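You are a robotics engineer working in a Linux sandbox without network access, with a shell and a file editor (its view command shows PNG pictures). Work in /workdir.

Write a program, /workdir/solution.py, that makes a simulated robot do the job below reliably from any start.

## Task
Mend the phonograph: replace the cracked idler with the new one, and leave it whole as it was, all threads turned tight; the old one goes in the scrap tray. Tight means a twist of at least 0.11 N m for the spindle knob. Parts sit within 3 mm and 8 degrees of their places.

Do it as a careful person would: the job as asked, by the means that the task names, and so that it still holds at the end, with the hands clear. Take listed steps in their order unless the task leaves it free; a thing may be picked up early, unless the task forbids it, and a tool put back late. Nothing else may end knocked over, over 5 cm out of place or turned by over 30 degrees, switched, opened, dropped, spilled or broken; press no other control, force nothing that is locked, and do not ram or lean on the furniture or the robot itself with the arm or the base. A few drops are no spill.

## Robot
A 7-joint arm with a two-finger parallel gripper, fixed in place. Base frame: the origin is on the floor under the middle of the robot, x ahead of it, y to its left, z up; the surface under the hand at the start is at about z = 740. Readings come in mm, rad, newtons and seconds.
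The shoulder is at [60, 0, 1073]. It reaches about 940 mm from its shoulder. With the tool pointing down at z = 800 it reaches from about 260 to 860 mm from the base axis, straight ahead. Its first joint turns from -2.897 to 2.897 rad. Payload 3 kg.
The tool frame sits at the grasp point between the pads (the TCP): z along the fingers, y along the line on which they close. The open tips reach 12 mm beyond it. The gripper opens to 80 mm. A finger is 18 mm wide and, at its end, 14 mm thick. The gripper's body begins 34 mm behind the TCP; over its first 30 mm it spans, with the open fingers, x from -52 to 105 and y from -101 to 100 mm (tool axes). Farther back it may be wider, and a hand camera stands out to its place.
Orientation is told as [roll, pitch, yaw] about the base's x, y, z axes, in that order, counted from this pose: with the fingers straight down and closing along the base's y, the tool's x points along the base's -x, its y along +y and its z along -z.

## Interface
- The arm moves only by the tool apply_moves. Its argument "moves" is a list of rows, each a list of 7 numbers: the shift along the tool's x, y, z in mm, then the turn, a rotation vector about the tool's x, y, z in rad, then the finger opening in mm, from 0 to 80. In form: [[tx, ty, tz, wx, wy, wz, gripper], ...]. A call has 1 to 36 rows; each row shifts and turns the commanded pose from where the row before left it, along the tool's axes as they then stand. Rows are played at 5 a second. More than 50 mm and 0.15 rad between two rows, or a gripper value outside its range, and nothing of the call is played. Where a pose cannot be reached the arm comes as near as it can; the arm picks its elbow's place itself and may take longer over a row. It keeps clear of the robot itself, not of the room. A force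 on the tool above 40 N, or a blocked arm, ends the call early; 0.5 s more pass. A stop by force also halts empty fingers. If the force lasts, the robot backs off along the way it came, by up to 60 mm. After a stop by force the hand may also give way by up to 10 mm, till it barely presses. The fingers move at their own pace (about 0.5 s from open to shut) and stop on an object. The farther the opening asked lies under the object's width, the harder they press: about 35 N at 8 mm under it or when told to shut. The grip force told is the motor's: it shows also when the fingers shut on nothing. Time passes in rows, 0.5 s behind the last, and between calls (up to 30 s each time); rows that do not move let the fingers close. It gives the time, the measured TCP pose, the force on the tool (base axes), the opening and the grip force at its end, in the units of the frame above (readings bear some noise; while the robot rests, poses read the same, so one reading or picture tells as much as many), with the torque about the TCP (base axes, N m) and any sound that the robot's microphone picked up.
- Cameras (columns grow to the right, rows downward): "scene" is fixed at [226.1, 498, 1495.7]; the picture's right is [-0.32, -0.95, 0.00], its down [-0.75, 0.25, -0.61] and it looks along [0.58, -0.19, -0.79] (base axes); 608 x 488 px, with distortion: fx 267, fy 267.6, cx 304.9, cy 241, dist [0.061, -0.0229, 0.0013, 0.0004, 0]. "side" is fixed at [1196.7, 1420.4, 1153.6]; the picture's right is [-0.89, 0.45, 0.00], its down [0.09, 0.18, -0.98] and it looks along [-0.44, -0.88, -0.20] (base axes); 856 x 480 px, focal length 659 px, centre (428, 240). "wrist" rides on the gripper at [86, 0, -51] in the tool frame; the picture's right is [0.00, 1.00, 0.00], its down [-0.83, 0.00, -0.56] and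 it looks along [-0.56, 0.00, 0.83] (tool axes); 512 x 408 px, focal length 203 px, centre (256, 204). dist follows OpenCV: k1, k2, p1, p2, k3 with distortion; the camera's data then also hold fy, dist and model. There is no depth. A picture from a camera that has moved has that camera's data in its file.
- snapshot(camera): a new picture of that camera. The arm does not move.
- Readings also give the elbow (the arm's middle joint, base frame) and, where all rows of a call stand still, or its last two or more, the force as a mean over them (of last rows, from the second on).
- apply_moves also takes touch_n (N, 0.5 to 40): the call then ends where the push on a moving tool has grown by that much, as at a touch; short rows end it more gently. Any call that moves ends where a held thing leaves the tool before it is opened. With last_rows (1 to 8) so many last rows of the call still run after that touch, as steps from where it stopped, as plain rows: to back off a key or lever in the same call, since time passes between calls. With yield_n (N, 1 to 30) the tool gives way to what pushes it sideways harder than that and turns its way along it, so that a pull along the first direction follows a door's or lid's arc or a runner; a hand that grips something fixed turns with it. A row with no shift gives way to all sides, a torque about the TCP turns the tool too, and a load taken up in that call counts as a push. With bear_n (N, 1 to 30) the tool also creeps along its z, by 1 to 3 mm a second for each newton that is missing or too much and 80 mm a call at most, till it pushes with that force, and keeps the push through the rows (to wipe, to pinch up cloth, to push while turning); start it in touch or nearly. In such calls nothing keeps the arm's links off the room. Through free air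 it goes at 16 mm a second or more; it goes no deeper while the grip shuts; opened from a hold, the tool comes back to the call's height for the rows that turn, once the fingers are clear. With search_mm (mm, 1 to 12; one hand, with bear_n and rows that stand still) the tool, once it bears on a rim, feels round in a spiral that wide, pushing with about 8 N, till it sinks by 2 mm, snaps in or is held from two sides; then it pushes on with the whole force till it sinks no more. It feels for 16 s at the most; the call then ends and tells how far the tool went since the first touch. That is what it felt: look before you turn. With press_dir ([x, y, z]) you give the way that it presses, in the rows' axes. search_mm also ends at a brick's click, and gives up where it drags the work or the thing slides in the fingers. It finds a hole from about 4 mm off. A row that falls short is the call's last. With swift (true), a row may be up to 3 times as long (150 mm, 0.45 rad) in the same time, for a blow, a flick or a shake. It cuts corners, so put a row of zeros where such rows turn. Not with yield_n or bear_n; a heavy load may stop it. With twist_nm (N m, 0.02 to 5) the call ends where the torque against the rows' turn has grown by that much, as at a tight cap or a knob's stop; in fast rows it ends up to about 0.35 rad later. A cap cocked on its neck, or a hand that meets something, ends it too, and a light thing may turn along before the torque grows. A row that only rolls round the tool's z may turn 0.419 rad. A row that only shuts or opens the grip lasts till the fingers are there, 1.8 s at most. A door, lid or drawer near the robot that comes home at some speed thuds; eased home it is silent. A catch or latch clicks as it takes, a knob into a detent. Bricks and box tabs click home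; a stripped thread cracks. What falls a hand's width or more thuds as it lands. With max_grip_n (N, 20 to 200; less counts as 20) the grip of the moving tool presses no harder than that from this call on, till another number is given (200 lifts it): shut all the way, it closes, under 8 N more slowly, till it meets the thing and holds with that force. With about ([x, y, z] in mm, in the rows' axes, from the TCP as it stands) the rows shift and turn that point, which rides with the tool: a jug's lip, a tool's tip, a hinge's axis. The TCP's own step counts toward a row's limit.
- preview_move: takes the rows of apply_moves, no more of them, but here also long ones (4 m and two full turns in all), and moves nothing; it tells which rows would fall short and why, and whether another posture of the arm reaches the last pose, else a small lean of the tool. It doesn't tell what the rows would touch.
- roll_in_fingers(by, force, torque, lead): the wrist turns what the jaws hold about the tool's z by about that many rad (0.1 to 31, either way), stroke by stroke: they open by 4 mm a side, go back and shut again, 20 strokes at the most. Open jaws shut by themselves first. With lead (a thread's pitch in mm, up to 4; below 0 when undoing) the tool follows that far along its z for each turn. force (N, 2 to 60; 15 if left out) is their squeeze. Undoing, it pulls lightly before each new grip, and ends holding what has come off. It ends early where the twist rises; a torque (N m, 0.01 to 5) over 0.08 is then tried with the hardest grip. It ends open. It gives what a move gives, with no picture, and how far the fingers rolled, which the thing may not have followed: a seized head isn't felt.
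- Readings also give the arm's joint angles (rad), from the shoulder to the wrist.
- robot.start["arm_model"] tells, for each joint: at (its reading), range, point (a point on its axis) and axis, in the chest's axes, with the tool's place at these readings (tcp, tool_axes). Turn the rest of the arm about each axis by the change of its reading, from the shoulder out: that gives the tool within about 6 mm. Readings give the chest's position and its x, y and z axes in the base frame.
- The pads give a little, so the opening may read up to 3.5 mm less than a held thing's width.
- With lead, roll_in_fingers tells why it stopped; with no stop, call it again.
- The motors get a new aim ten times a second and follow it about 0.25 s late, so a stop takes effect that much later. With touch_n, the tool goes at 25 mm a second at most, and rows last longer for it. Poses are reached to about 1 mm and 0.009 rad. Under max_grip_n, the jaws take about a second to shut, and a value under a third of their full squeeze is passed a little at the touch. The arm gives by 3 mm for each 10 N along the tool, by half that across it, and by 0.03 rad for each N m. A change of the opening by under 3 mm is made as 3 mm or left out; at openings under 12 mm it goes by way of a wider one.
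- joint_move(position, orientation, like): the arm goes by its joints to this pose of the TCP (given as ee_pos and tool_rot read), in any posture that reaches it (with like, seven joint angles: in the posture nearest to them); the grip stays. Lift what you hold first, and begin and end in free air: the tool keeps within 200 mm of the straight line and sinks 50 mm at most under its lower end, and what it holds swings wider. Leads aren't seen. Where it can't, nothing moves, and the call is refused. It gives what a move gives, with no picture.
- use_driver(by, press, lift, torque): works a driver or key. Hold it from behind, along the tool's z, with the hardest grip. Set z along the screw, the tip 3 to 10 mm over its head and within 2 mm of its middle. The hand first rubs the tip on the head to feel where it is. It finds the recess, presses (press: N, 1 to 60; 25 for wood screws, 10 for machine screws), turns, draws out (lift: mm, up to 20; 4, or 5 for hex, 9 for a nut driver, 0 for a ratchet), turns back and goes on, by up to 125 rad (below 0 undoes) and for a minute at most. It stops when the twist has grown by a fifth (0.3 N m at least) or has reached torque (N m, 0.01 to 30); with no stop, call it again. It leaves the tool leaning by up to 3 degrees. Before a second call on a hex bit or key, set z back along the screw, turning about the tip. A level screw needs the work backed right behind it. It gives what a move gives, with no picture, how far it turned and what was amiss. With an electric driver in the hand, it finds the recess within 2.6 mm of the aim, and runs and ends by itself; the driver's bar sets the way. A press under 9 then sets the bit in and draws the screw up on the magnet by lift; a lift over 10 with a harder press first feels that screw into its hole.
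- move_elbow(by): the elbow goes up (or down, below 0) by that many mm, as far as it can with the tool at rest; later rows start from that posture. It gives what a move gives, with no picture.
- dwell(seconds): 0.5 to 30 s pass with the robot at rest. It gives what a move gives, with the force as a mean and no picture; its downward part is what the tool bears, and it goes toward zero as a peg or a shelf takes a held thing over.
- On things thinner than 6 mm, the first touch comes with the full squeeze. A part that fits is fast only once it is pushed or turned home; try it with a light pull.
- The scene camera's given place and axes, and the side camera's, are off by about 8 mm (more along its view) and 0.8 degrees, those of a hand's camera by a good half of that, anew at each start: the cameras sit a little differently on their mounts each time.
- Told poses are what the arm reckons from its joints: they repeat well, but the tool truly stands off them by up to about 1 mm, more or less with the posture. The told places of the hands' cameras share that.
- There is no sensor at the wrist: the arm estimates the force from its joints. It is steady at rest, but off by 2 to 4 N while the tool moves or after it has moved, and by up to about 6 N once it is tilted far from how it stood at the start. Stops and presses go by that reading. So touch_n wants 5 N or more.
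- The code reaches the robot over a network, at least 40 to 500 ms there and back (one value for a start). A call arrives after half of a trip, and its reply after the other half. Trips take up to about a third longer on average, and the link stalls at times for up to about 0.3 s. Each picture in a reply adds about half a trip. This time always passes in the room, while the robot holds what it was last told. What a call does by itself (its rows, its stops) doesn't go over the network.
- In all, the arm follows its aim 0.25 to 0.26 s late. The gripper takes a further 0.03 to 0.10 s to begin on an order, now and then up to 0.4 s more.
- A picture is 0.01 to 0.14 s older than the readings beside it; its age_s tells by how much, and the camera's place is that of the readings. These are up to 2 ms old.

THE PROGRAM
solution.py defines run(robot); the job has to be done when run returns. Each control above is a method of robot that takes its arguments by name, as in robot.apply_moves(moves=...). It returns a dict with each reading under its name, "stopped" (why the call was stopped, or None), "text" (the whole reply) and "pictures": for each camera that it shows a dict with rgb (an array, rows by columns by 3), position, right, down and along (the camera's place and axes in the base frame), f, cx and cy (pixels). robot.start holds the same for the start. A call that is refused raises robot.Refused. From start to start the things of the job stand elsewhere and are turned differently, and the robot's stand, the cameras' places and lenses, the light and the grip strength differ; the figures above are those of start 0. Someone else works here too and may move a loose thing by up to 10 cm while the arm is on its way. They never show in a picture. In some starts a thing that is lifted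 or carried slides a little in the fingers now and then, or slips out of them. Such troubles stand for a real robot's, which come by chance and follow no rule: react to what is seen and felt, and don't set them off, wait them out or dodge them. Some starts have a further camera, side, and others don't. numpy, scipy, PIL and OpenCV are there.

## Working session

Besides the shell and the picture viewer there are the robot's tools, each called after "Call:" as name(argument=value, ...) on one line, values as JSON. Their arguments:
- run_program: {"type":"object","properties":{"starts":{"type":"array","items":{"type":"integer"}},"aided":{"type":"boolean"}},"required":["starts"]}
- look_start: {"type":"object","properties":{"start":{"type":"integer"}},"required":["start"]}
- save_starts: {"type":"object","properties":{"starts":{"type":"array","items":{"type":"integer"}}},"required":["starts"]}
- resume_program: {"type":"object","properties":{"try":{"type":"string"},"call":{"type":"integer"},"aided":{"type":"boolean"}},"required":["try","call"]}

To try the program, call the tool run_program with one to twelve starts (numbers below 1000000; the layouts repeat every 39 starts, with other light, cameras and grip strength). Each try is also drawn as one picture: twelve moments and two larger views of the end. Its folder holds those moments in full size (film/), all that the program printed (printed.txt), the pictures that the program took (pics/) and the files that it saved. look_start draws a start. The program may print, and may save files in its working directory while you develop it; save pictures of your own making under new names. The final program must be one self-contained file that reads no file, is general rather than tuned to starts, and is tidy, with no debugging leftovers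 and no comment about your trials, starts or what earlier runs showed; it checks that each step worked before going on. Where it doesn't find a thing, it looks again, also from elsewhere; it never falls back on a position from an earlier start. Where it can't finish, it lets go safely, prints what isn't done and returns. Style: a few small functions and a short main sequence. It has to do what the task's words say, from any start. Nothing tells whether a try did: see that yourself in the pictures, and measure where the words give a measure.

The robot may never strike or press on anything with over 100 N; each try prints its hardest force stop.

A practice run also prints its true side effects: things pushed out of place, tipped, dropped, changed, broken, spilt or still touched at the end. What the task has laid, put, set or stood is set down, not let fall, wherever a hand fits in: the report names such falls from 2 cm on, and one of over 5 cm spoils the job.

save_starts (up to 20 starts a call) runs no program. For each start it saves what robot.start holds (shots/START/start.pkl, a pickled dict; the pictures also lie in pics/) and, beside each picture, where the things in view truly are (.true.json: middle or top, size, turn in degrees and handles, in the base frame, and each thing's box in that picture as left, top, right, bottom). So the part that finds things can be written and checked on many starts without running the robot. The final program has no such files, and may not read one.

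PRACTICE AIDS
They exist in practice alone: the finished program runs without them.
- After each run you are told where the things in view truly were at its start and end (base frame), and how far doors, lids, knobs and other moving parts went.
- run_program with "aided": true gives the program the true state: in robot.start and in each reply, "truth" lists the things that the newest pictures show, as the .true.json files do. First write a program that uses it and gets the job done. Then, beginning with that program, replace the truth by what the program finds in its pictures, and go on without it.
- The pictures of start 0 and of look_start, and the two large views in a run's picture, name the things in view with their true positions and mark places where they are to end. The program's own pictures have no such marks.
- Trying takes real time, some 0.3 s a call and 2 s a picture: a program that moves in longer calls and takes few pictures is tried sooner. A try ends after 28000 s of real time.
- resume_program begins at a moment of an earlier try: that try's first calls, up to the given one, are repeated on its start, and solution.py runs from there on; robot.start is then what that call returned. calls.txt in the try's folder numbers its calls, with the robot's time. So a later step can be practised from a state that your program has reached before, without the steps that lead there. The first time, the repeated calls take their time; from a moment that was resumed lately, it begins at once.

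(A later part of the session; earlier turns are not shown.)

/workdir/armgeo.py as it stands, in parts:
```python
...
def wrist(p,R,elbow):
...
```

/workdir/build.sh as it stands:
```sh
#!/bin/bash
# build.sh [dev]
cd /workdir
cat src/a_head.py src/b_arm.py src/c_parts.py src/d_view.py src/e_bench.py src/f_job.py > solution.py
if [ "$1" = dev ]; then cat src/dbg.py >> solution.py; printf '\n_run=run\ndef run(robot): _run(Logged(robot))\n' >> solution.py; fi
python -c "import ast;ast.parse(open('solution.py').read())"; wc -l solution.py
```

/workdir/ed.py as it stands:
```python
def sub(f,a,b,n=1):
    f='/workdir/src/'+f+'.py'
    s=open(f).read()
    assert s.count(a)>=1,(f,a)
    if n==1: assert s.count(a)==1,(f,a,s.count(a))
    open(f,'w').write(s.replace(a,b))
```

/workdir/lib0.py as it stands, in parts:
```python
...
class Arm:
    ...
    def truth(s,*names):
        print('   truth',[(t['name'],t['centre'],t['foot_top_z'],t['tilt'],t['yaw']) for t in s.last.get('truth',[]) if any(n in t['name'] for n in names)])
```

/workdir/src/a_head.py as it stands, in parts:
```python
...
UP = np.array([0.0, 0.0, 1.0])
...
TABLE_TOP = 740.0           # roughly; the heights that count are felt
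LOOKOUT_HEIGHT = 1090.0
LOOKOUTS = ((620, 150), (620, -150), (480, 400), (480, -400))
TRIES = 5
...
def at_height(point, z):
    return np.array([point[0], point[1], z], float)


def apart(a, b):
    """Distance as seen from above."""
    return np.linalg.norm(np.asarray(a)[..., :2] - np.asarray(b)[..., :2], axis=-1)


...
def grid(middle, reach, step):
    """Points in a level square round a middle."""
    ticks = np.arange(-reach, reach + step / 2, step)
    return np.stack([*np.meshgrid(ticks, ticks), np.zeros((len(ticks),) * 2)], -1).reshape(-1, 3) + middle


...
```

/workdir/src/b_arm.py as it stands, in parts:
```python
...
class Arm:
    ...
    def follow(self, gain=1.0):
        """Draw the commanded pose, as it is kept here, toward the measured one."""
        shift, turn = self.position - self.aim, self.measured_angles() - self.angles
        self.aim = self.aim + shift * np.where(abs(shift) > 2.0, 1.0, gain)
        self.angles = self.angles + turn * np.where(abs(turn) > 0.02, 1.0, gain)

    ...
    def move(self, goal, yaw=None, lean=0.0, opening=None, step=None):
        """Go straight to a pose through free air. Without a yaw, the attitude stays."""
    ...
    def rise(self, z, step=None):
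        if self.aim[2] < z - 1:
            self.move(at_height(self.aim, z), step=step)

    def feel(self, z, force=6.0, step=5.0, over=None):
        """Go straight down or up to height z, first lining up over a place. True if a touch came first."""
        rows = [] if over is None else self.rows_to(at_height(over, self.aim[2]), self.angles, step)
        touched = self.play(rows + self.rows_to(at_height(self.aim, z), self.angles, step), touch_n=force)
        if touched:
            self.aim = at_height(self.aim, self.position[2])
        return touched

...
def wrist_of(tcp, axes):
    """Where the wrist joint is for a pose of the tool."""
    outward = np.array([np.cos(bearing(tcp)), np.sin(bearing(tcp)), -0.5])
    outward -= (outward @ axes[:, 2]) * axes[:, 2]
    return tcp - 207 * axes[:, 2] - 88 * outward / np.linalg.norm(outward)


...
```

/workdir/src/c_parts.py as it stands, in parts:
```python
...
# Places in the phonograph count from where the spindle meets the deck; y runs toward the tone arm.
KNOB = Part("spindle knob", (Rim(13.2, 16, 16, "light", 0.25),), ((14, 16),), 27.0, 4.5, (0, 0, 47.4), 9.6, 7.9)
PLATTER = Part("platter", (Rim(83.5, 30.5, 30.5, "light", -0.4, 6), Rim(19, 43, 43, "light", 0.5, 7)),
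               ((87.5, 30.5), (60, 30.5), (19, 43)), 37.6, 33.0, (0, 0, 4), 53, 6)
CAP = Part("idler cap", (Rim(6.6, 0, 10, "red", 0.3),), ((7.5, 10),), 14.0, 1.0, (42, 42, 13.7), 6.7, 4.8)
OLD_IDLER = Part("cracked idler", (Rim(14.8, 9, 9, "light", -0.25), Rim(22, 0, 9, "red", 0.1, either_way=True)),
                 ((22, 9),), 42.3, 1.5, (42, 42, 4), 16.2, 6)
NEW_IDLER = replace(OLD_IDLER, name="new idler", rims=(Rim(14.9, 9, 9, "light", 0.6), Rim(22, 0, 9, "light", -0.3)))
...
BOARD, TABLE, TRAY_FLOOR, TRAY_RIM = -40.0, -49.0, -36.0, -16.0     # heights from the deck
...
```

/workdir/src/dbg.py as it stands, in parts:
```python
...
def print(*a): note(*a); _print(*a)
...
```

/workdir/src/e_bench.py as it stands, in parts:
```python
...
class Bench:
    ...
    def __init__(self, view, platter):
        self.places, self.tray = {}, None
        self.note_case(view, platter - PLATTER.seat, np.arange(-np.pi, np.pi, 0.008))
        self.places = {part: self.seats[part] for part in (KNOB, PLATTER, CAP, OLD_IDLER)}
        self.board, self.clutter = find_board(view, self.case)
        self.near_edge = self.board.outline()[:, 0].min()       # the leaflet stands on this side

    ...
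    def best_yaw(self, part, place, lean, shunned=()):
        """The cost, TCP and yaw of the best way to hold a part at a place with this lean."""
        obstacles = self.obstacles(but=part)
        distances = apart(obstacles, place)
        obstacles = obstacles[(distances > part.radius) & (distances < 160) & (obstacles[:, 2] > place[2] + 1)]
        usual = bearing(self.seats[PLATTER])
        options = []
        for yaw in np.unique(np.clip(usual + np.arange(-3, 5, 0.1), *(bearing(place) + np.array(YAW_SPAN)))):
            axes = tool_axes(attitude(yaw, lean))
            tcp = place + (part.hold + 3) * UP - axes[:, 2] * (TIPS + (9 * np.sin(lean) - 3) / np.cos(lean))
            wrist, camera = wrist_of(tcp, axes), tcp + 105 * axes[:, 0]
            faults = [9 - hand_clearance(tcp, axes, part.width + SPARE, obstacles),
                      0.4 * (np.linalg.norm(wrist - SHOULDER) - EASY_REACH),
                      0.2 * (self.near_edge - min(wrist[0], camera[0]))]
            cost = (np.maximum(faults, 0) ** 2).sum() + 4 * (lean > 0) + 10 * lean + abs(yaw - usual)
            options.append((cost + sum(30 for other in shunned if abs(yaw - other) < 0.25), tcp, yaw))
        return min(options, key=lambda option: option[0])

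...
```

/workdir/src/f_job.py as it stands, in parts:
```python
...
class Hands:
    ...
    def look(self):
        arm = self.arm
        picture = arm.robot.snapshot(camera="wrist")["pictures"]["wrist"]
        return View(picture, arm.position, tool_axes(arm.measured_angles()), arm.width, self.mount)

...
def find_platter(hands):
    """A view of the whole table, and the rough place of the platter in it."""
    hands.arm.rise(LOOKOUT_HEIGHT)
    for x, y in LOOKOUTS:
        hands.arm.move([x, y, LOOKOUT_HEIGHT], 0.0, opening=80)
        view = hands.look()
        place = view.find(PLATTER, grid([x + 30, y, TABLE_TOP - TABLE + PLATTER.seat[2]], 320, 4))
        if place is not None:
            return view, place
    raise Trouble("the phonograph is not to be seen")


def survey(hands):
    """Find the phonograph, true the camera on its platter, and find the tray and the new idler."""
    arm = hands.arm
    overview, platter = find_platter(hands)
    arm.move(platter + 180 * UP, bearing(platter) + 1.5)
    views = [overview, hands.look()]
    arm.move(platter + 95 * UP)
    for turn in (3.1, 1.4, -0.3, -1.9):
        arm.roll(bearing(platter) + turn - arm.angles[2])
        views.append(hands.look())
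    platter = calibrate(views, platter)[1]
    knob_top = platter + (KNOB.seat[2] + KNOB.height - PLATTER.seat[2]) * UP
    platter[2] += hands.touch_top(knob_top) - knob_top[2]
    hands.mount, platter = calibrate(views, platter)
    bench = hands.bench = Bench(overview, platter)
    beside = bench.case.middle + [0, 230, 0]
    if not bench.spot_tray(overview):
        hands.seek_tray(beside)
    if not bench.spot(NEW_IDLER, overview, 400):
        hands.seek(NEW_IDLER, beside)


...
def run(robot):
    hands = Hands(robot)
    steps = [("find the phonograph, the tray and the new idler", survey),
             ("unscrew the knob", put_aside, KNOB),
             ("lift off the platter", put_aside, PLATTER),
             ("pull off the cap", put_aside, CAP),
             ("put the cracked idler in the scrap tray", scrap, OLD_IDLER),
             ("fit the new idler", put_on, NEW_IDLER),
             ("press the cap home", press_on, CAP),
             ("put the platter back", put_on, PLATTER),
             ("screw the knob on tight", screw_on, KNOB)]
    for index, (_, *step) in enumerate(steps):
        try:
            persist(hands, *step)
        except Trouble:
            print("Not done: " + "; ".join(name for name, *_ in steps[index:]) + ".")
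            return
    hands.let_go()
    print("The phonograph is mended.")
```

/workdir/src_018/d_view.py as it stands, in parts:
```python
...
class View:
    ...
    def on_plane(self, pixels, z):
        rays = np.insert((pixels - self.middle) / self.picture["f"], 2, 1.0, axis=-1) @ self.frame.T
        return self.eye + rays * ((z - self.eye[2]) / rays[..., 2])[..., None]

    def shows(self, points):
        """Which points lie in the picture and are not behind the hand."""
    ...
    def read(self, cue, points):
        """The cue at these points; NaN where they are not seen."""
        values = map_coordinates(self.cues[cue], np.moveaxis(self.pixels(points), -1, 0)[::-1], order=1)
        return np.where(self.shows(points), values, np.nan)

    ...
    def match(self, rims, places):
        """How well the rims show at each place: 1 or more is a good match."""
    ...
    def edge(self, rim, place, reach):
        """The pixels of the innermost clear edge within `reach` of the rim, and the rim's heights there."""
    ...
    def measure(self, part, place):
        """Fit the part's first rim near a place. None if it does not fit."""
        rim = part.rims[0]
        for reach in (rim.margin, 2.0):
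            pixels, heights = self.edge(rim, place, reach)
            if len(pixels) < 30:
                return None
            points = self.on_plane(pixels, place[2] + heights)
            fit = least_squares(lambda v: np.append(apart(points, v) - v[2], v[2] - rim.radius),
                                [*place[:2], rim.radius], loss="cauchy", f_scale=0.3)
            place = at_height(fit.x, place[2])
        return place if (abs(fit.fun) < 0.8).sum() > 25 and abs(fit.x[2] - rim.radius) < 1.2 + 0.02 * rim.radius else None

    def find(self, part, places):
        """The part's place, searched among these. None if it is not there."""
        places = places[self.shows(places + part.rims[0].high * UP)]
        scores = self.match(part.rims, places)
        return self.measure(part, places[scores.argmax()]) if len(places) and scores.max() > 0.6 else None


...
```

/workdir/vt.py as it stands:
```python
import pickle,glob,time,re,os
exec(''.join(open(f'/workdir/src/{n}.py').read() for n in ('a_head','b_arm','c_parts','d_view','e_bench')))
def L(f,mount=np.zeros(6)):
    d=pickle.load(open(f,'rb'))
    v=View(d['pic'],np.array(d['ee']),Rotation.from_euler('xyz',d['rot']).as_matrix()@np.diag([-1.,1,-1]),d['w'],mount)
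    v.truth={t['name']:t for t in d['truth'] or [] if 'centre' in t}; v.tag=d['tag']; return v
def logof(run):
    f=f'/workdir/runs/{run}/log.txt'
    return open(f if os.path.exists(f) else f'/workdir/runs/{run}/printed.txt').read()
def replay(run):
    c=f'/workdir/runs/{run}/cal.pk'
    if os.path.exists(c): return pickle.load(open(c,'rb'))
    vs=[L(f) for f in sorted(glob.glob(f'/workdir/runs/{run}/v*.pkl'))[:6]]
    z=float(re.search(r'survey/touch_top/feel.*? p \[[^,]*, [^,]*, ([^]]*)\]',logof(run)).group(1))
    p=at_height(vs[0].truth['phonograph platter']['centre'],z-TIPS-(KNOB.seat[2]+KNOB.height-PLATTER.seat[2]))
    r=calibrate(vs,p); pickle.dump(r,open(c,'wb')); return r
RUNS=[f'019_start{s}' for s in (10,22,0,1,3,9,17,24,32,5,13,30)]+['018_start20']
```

View /workdir/pics/sc0.png

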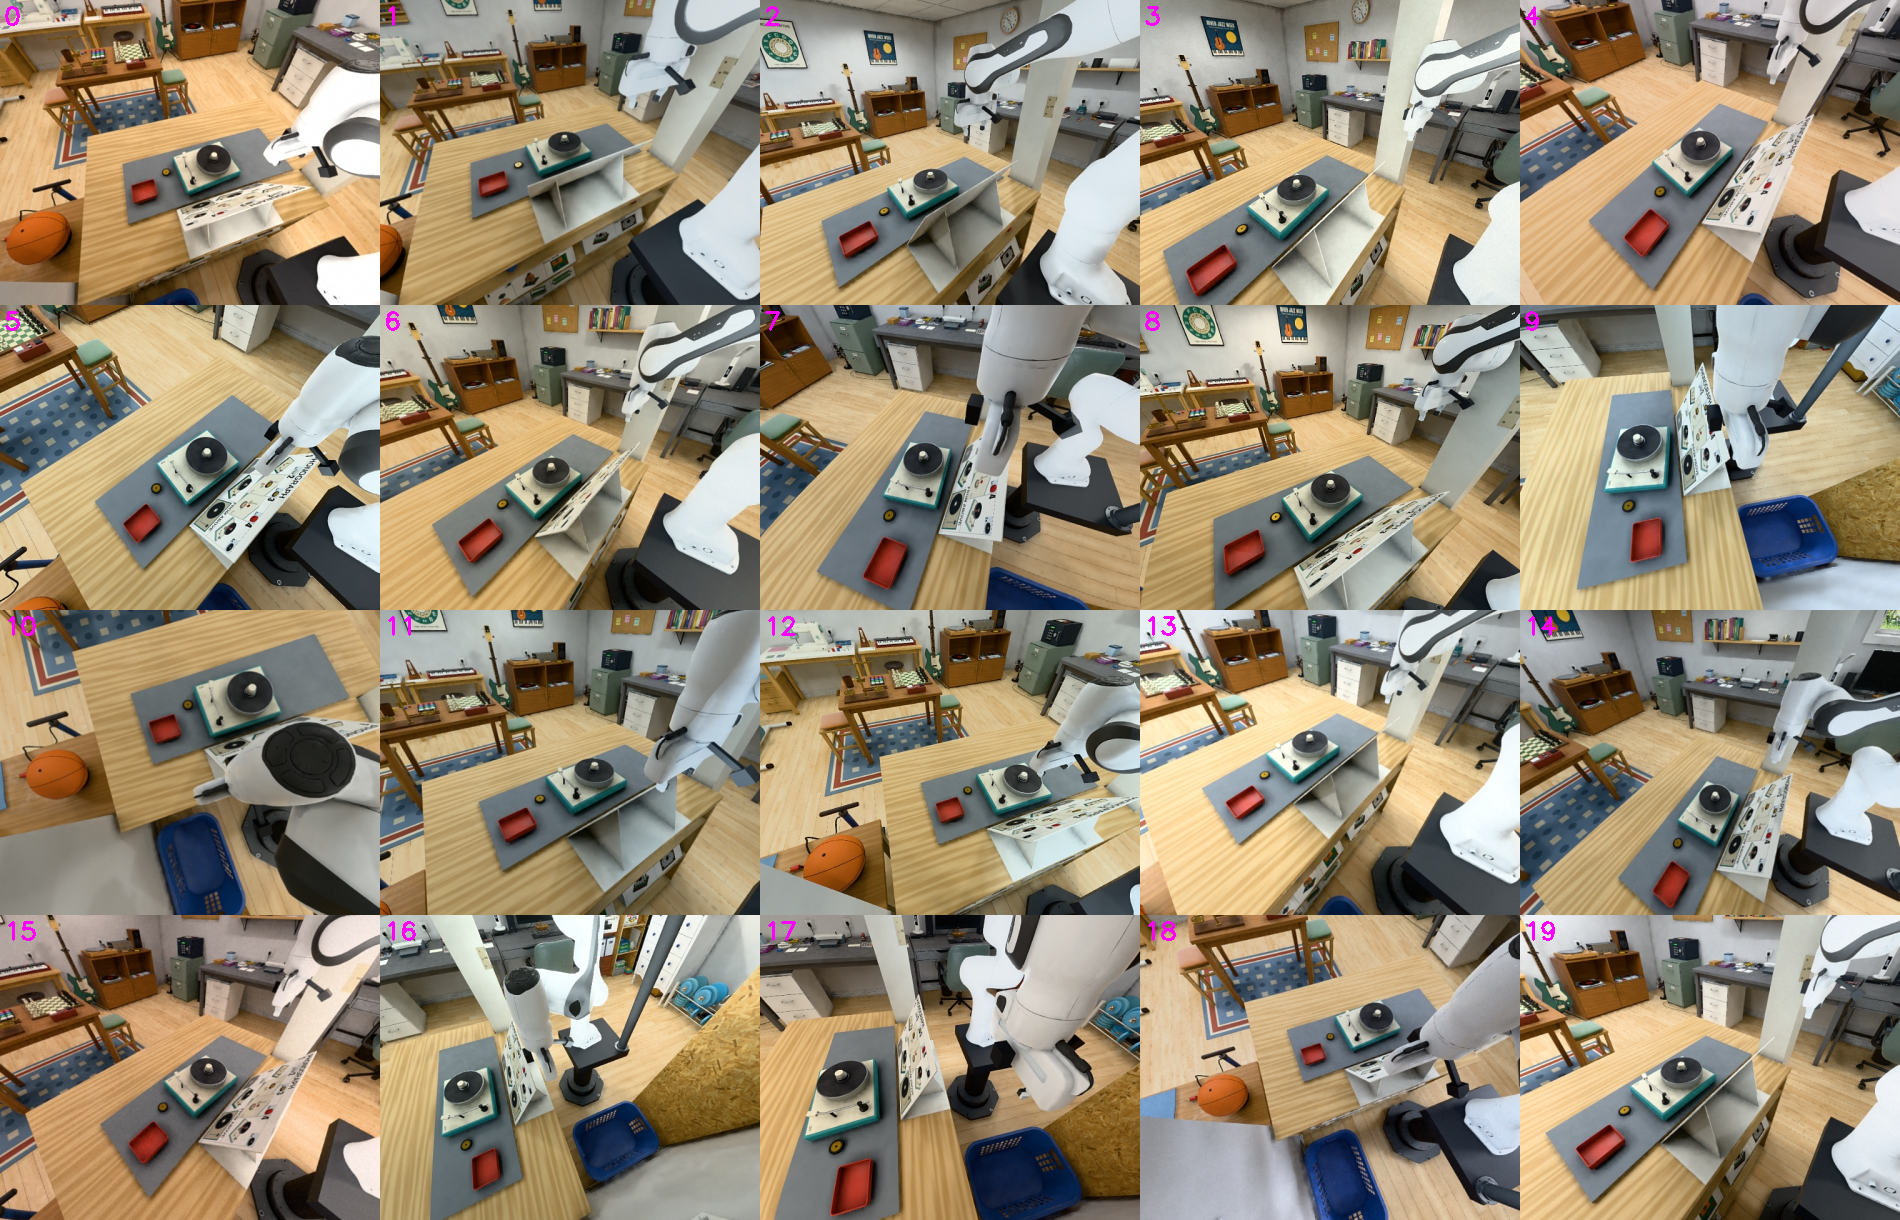

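View /workdir/pics/sc1.png

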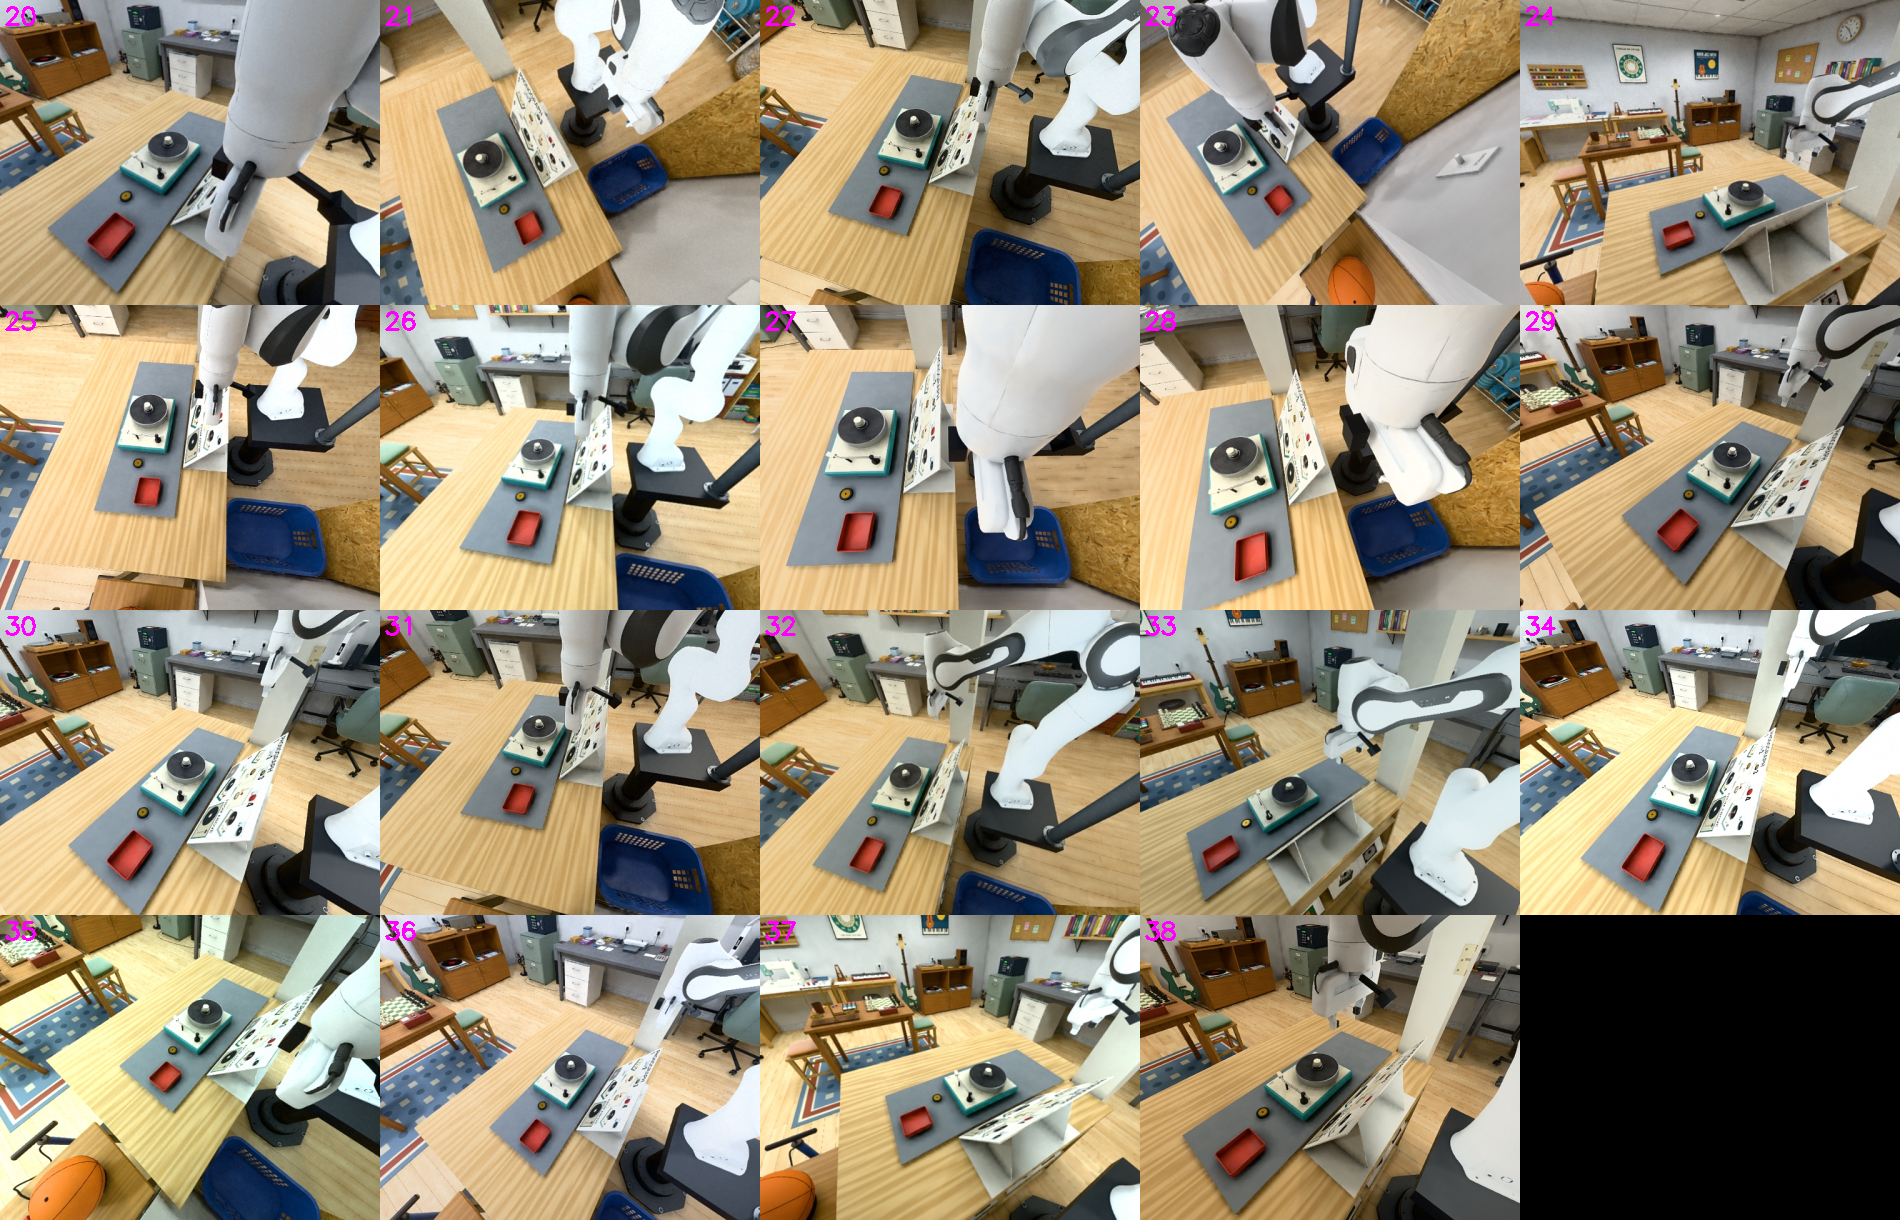

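```bash
cd /workdir && cat > t10.py <<'E'
exec(open('vt.py').read())
v=L('runs/023_start56/v004.pkl')
for px in [(277,68),(268,2),(165,70),(305,80),(312,280)]: print(px,v.on_plane(np.array(px)/1.3,740).round())
v=L('runs/023_start56/v002.pkl')
place=np.array([698.,210,793]); rim=PLATTER.rims[0]
for reach in (6,2.0):
    pixels,heights=v.edge(rim,place,reach)
    points=v.on_plane(pixels,place[2]+heights)
    fit=least_squares(lambda w: np.append(apart(points, w) - w[2], w[2] - rim.radius),[*place[:2], rim.radius], loss="cauchy", f_scale=0.3)
    place=at_height(fit.x,place[2]); print(len(pixels),fit.x,(abs(fit.fun)<.8).sum(),fit.fun.round(1))
import glob
for r in sorted(glob.glob('runs/02[23]_*')+glob.glob('runs/019_*')):
    v=L(r+'/v002.pkl') if os.path.exists(r+'/v002.pkl') else L(sorted(glob.glob(r+'/v*.pkl'))[0])
    pl=grid([650,150,793],320,4); pl=pl[v.shows(pl+30.5*UP)]
    sc=v.match(PLATTER.rims,pl); p=pl[sc.argmax()]
    print(r,round(sc.max(),2),'other',round(sc[apart(pl,p)>25].max(),2),(p[:2]-v.truth['phonograph platter']['centre'][:2]).round(),v.measure(PLATTER,p) is not None)
E
python t10.py
```

```text
(277, 68) [ 515. -217.  740.]
(268, 2) [ 457. -220.  740.]
(165, 70) [ 517. -354.  740.]
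(305, 80) [ 527. -183.  740.]
(312, 280) [ 840. -188.  740.]
90 [699.16451575 208.70171837  81.31435175] 84 [ 0.1  0.5 -1.2 -0.2 -1.   0.4  0.2 -0.6 -0.2 -0.4  0.   0.5  0.3  0.1
  0.2  0.6  0.2 -0.   0.7  0.2  0.9 -0.2 -0.4  0.2  1.2  0.7  0.7 -0.1
  0.2 -0.  -0.3 -0.3 -0.6 -0.3 -0.3 -0.3 -0.3 -0.3 -0.1 -0.1  0.1  0.1
  0.   0.2 -0.2 -0.2 -0.   0.2 -0.2  0.3  0.5  0.   0.5  0.4  0.3  0.5
  0.3 -0.1  0.1 -0.  -0.1  0.  -0.4 -0.5 -0.3 -0.1  0.1  0.6  0.9 -0.4
  0.4  0.  -0.   0.2  0.2 -0.1 -0.1  0.4 -0.2 -0.2  0.2 -0.1 -0.1 -0.6
 -0.6 -0.5 -0.5 -0.7 -1.5  0.3 -2.2]
27 [698.20860305 207.4950702   83.23678685] 17 [ 0.   0.2  0.3 -0.1 -0.4 -0.1  2.4  0.   1.9 -0.8  1.1 -1.4 -2.8 -2.8
 -3.1  0.2  0.5  0.4  0.1 -2.7 -0.1 -0.2 -0.1 -0.2 -1.9 -1.6 -0.9 -0.3]
runs/019_start0 2.59 other 0.2 [-6. -1.] True
runs/019_start1 2.66 other 0.2 [1. 3.] True
runs/019_start10 2.48 other 0.2 [2. 0.] True
runs/019_start13 1.98 other 0.33 [1. 3.] True
runs/019_start17 2.37 other 0.2 [7. 2.] True
runs/019_start22 2.13 other 0.2 [-3.  2.] True
runs/019_start24 2.51 other 0.19 [-6. -1.] True
runs/019_start3 2.11 other 0.2 [1. 1.] True
runs/019_start30 2.05 other 0.24 [0. 1.] True
runs/019_start32 2.21 other 0.2 [-2.  7.] True
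runs/019_start5 2.83 other 0.2 [1. 2.] True
runs/019_start9 2.52 other 0.21 [1. 6.] True
runs/022_start10 2.48 other 0.21 [-2.  0.] True
runs/022_start13 1.96 other 0.38 [1. 3.] True
runs/022_start20 1.72 other 0.2 [-1.  6.] True
runs/022_start41 1.98 other 0.2 [ 0. -1.] True
runs/022_start43 2.5 other 0.2 [8. 6.] True
runs/022_start45 2.77 other 0.2 [-9.  5.] True
runs/022_start46 3.0 other 0.2 [-3.  0.] True
runs/022_start47 2.36 other 0.2 [ 2. -3.] True
runs/022_start50 1.86 other 0.39 [-2.  7.] True
runs/022_start51 2.78 other 0.2 [-1.  0.] True
runs/022_start53 2.48 other 0.2 [ 4. -2.] True
runs/022_start55 1.91 other 0.32 [-2. -4.] True
runs/023_start56 2.39 other 0.2 [-9.  6.] False
runs/023_start57 2.76 other 0.2 [-4. -1.] True
runs/023_start58 2.06 other 0.2 [-5.  6.] True
```

```bash
cd /workdir && python - <<'E'
from ed import sub
sub('a_head','LOOKOUTS = ((620, 150), (620, -150), (480, 400), (480, -400))','LOOKOUTS = ((620, 150), (680, 0), (560, 350))')
sub('f_job','''    hands.arm.rise(LOOKOUT_HEIGHT)
    for x, y in LOOKOUTS:
        hands.arm.move([x, y, LOOKOUT_HEIGHT], 0.0, opening=80)
        view = hands.look()
        place = view.find(PLATTER, grid([x + 30, y, TABLE_TOP - TABLE + PLATTER.seat[2]], 320, 4))
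        if place is not None:
            return view, place
''','''    arm = hands.arm
    arm.rise(LOOKOUT_HEIGHT)
    for x, y in LOOKOUTS:
        if arm.feel(LOOKOUT_HEIGHT, force=15, step=40, over=(x, y)):
            arm.follow()
            continue
        arm.move(arm.aim, 0.0, opening=80)
        view = hands.look()
        place = view.search(PLATTER, grid([x + 30, y, TABLE_TOP - TABLE + PLATTER.seat[2]], 320, 4))
        if place is not None:
            return view, place
''')
sub('d_view','''        rim = part.rims[0]
        for reach in (rim.margin, 2.0):
            pixels, heights = self.edge(rim, place, reach)
''','''        rim, radius = part.rims[0], part.rims[0].radius
        for reach in (rim.margin, 2.0):
            pixels, heights = self.edge(replace(rim, radius=radius), place, reach)
''')
sub('d_view','''            place = at_height(fit.x, place[2])
        return place if (abs(fit.fun) < 0.8).sum() > 25 and abs(fit.x[2] - rim.radius) < 1.2 + 0.02 * rim.radius else None

    def find(self, part, places):
        """The part's place, searched among these. None if it is not there."""
        places = places[self.shows(places + part.rims[0].high * UP)]
        scores = self.match(part.rims, places)
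        return self.measure(part, places[scores.argmax()]) if len(places) and scores.max() > 0.6 else None
''','''            place, radius = at_height(fit.x, place[2]), fit.x[2]
        return place if (abs(fit.fun) < 0.8).sum() > 25 and abs(radius - rim.radius) < 1.2 + 0.02 * rim.radius else None

    def search(self, part, places):
        """The one of these places at which the part shows best. None if it shows at none."""
        places = places[self.shows(places + part.rims[0].high * UP)]
        scores = self.match(part.rims, places)
        return places[scores.argmax()] if scores.max(initial=0) > 0.6 else None

    def find(self, part, places):
        place = self.search(part, places)
        return None if place is None else self.measure(part, place)
''')
sub('e_bench','''            wrist, camera = wrist_of(tcp, axes), tcp + 105 * axes[:, 0]
''','''            wrist = wrist_of(tcp, axes)
            rearmost = min(wrist[0], tcp[0] + 105 * axes[0, 0], tcp[0] - 102 * abs(axes[0, 1]))
''')
sub('e_bench','0.2 * (self.near_edge - min(wrist[0], camera[0]))]','0.2 * (self.near_edge - rearmost)]')
sub('e_bench','# the leaflet stands on this side','# tall things stand beyond this edge')
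E
./build.sh dev; cat t7.py | head -40; cat t9.py | head -30
```

```text
971 solution.py
exec(open('vt.py').read())
import json
def layout(s):
    T={}
    for f in glob.glob(f'shots/{s}/pics/*.true.json'):
        for t in json.load(open(f))['things']: T[t['name']+('' if 'centre' in t else '_')]=t
    return T
def mk(s):
    T=layout(s); B=np.array(T['project board']['centre']) if 'project board' in T else np.array(T['new idler']['centre'])-[30,210,0] if 'new idler' in T else np.array(T['scrap tray']['centre'])-[-40,330,0]; p=at_height(T['phonograph platter']['centre'],793); yaw=np.radians(T['phonograph case']['yaw']-90)
    global find_case_yaw,find_board
    find_case_yaw=lambda v,o:yaw; find_board=lambda v,c:(Box(at_height(B,749),0,np.array([157,414.])),np.zeros((0,3)))
    b=Bench(None,p); b.tray=Box(at_height(B+[-40,330,0],773),0,TRAY_HALF); b.places[NEW_IDLER]=at_height(B+[30,210,0],749); return b
def rep(b,part,place,leans):
    tcp,yaw,lean=b.hand_pose(part,place,leans,(),part is NEW_IDLER); ax=tool_axes([0,lean,yaw]); o=b.obstacles(but=part); o=o[(apart(o,place)>part.radius)&(o[:,2]>place[2]+1)]; w=wrist_of(tcp,ax)
    return lean,f"y{yaw-bearing(place):.1f} l{lean:.1f} g{min(99,hand_clearance(tcp,ax,part.width+SPARE,o)):.0f} r{np.linalg.norm(w-SHOULDER):.0f} n{w[0]-b.near_edge:.0f}"
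if __name__=='__main__':
  for s in range(39):
    try: b=mk(s)
    except KeyError as e: print(s,e); continue
    o=[]; S=b.seats[PLATTER]; t=time.time()
    for part in (KNOB,PLATTER,CAP):
        if part is CAP: o.append('capoff '+rep(b,part,b.seats[part],[0])[1])
        del b.places[part]; q=b.free_spot(part); b.places[part]=q; o.append(f"{part.name[-4:]} {(q-S)[:2].round().astype(int).tolist()} "+(rep(b,part,q,[0])[1] if part is CAP else ''))
    o.append('old '+rep(b,OLD_IDLER,b.seats[OLD_IDLER],[0])[1]); del b.places[OLD_IDLER]
    o.append('tray '+rep(b,OLD_IDLER,b.tray.middle-20*UP,LEANS)[1])
    l,r=rep(b,NEW_IDLER,b.places[NEW_IDLER],LEANS); o.append('new '+r)
    if l:
        del b.places[NEW_IDLER]; q=b.free_spot(NEW_IDLER); o.append(f"re {(q-S)[:2].round().astype(int).tolist()} "+rep(b,NEW_IDLER,q,[l])[1])
    print(s,b.board.middle[:2].astype(int),'|'.join(o))
exec(open('vt.py').read())
BOSS=Part("bearing",(Rim(11.2,0,4,"warm",0.5),),((11,4),),0,0,(0,0,0),0,0)
def yaw2(view,origin,around,g):
    inner, outer = (Box(CASE_MIDDLE, 0.0, CASE_HALF - CASE_BORDER + grow).outline() for grow in (-g, g))
    def contrast(yaw):
        turn = Rotation.from_euler("z", yaw)
        lights = [view.read("light", origin + turn.apply(box)) for box in (inner, outer)]
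        return np.nanmean(lights[0]) - np.nanmean(lights[1])
    return max(around+np.arange(-.4,.4,.004),key=contrast)
for run in RUNS:
    m,p=replay(run); o=p-PLATTER.seat; fs=sorted(glob.glob(f'runs/{run}/v*.pkl')); y0=find_case_yaw(L(fs[0],m),o)
    print(run,o.round(1),'%.1f'%np.degrees(y0),L(fs[0]).truth['phonograph case']['yaw']-90,end=' :')
    for f in fs[6:]:
        v=L(f,m)
        if apart(v.tcp,o)>75 or 'phonograph platter' in v.truth and 0: continue
        on=apart(v.tcp,o)<10
        mark=PLATTER if on else BOSS
        q=v.find(mark,grid(o+mark.seat,40,2 if mark is BOSS else 4))
        if q is None: print(f[-7:-4],'NONE',end=' | '); continue
        oo=q-mark.seat
        print(f[-7:-4],mark.name[0],'%.1f,%.1f'%tuple((oo-o)[:2]),'y%.1f/%.1f'%tuple(np.degrees(yaw2(v,oo,y0,g)-y0) for g in (4,1.5)),end=' | ')
    print()
```

```bash
cd /workdir && cat > t11.py <<'E'
exec(open('vt.py').read())
import collections
def old(self, part, place):
    rim = part.rims[0]
    for reach in (rim.margin, 2.0):
        pixels, heights = self.edge(rim, place, reach)
        if len(pixels) < 30: return None
        points = self.on_plane(pixels, place[2] + heights)
        fit = least_squares(lambda v: np.append(apart(points, v) - v[2], v[2] - rim.radius),[*place[:2], rim.radius], loss="cauchy", f_scale=0.3)
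        place = at_height(fit.x, place[2])
    return place if (abs(fit.fun) < 0.8).sum() > 25 and abs(fit.x[2] - rim.radius) < 1.2 + 0.02 * rim.radius else None
N={'spindle knob':(KNOB,8),'phonograph platter':(PLATTER,21),'idler cap':(CAP,5),'cracked idler':(OLD_IDLER,4.5),'new idler':(NEW_IDLER,4.5)}
S=collections.defaultdict(list)
for run in RUNS[:12]+[r.split('/')[1] for r in glob.glob('runs/022_*')]:
    m,p=replay(run)
    for f in sorted(glob.glob(f'runs/{run}/v*.pkl'))[6:]:
        v=L(f,m)
        c=[(apart(t['centre'],v.tcp)+.1*abs(t['centre'][2]-v.tcp[2]),n) for n,t in v.truth.items() if n in N and t['centre'][2]<v.tcp[2]-15]
        for d,n in c:
            if d>30: continue
            part,h=N[n]; q=np.array(v.truth[n]['centre'])-h*UP
            g=v.search(part,grid(q,6,part.rims[0].margin*2/3)+[.7,.3,0])
            if g is None: S[n].append([np.nan]*4+[1]); continue
            a,b=old(v,part,g),v.measure(part,g)
            S[n].append([*((a-q)[:2] if a is not None else [np.nan]*2),*((b-q)[:2] if b is not None else [np.nan]*2),0])
for n,s in S.items():
    s=np.array(s); print(n,len(s),'nosearch',s[:,4].sum(),'none',np.isnan(s[:,[0,2]]).sum(0),'mean',np.nanmean(s[:,:4],0).round(2),'sd',np.nanstd(s[:,:4],0).round(2),'maxdiff',np.nanmax(abs(s[:,:2]-s[:,2:4])).round(2))
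E
python t11.py
```

```text
phonograph platter 271 nosearch 0.0 none [5 0] mean [0.06 0.36 0.1  0.37] sd [0.65 0.62 0.69 0.62] maxdiff 0.36
idler cap 78 nosearch 0.0 none [0 0] mean [0.58 0.27 0.58 0.27] sd [1.08 0.71 1.08 0.71] maxdiff 0.1
cracked idler 97 nosearch 0.0 none [0 0] mean [0.09 0.18 0.09 0.18] sd [0.96 0.64 0.97 0.63] maxdiff 0.05
new idler 76 nosearch 0.0 none [0 0] mean [0.38 0.02 0.39 0.02] sd [1.01 0.76 1.01 0.77] maxdiff 0.04
spindle knob 225 nosearch 0.0 none [0 0] mean [0.56 0.14 0.55 0.14] sd [0.89 0.85 0.89 0.83] maxdiff 0.33
```

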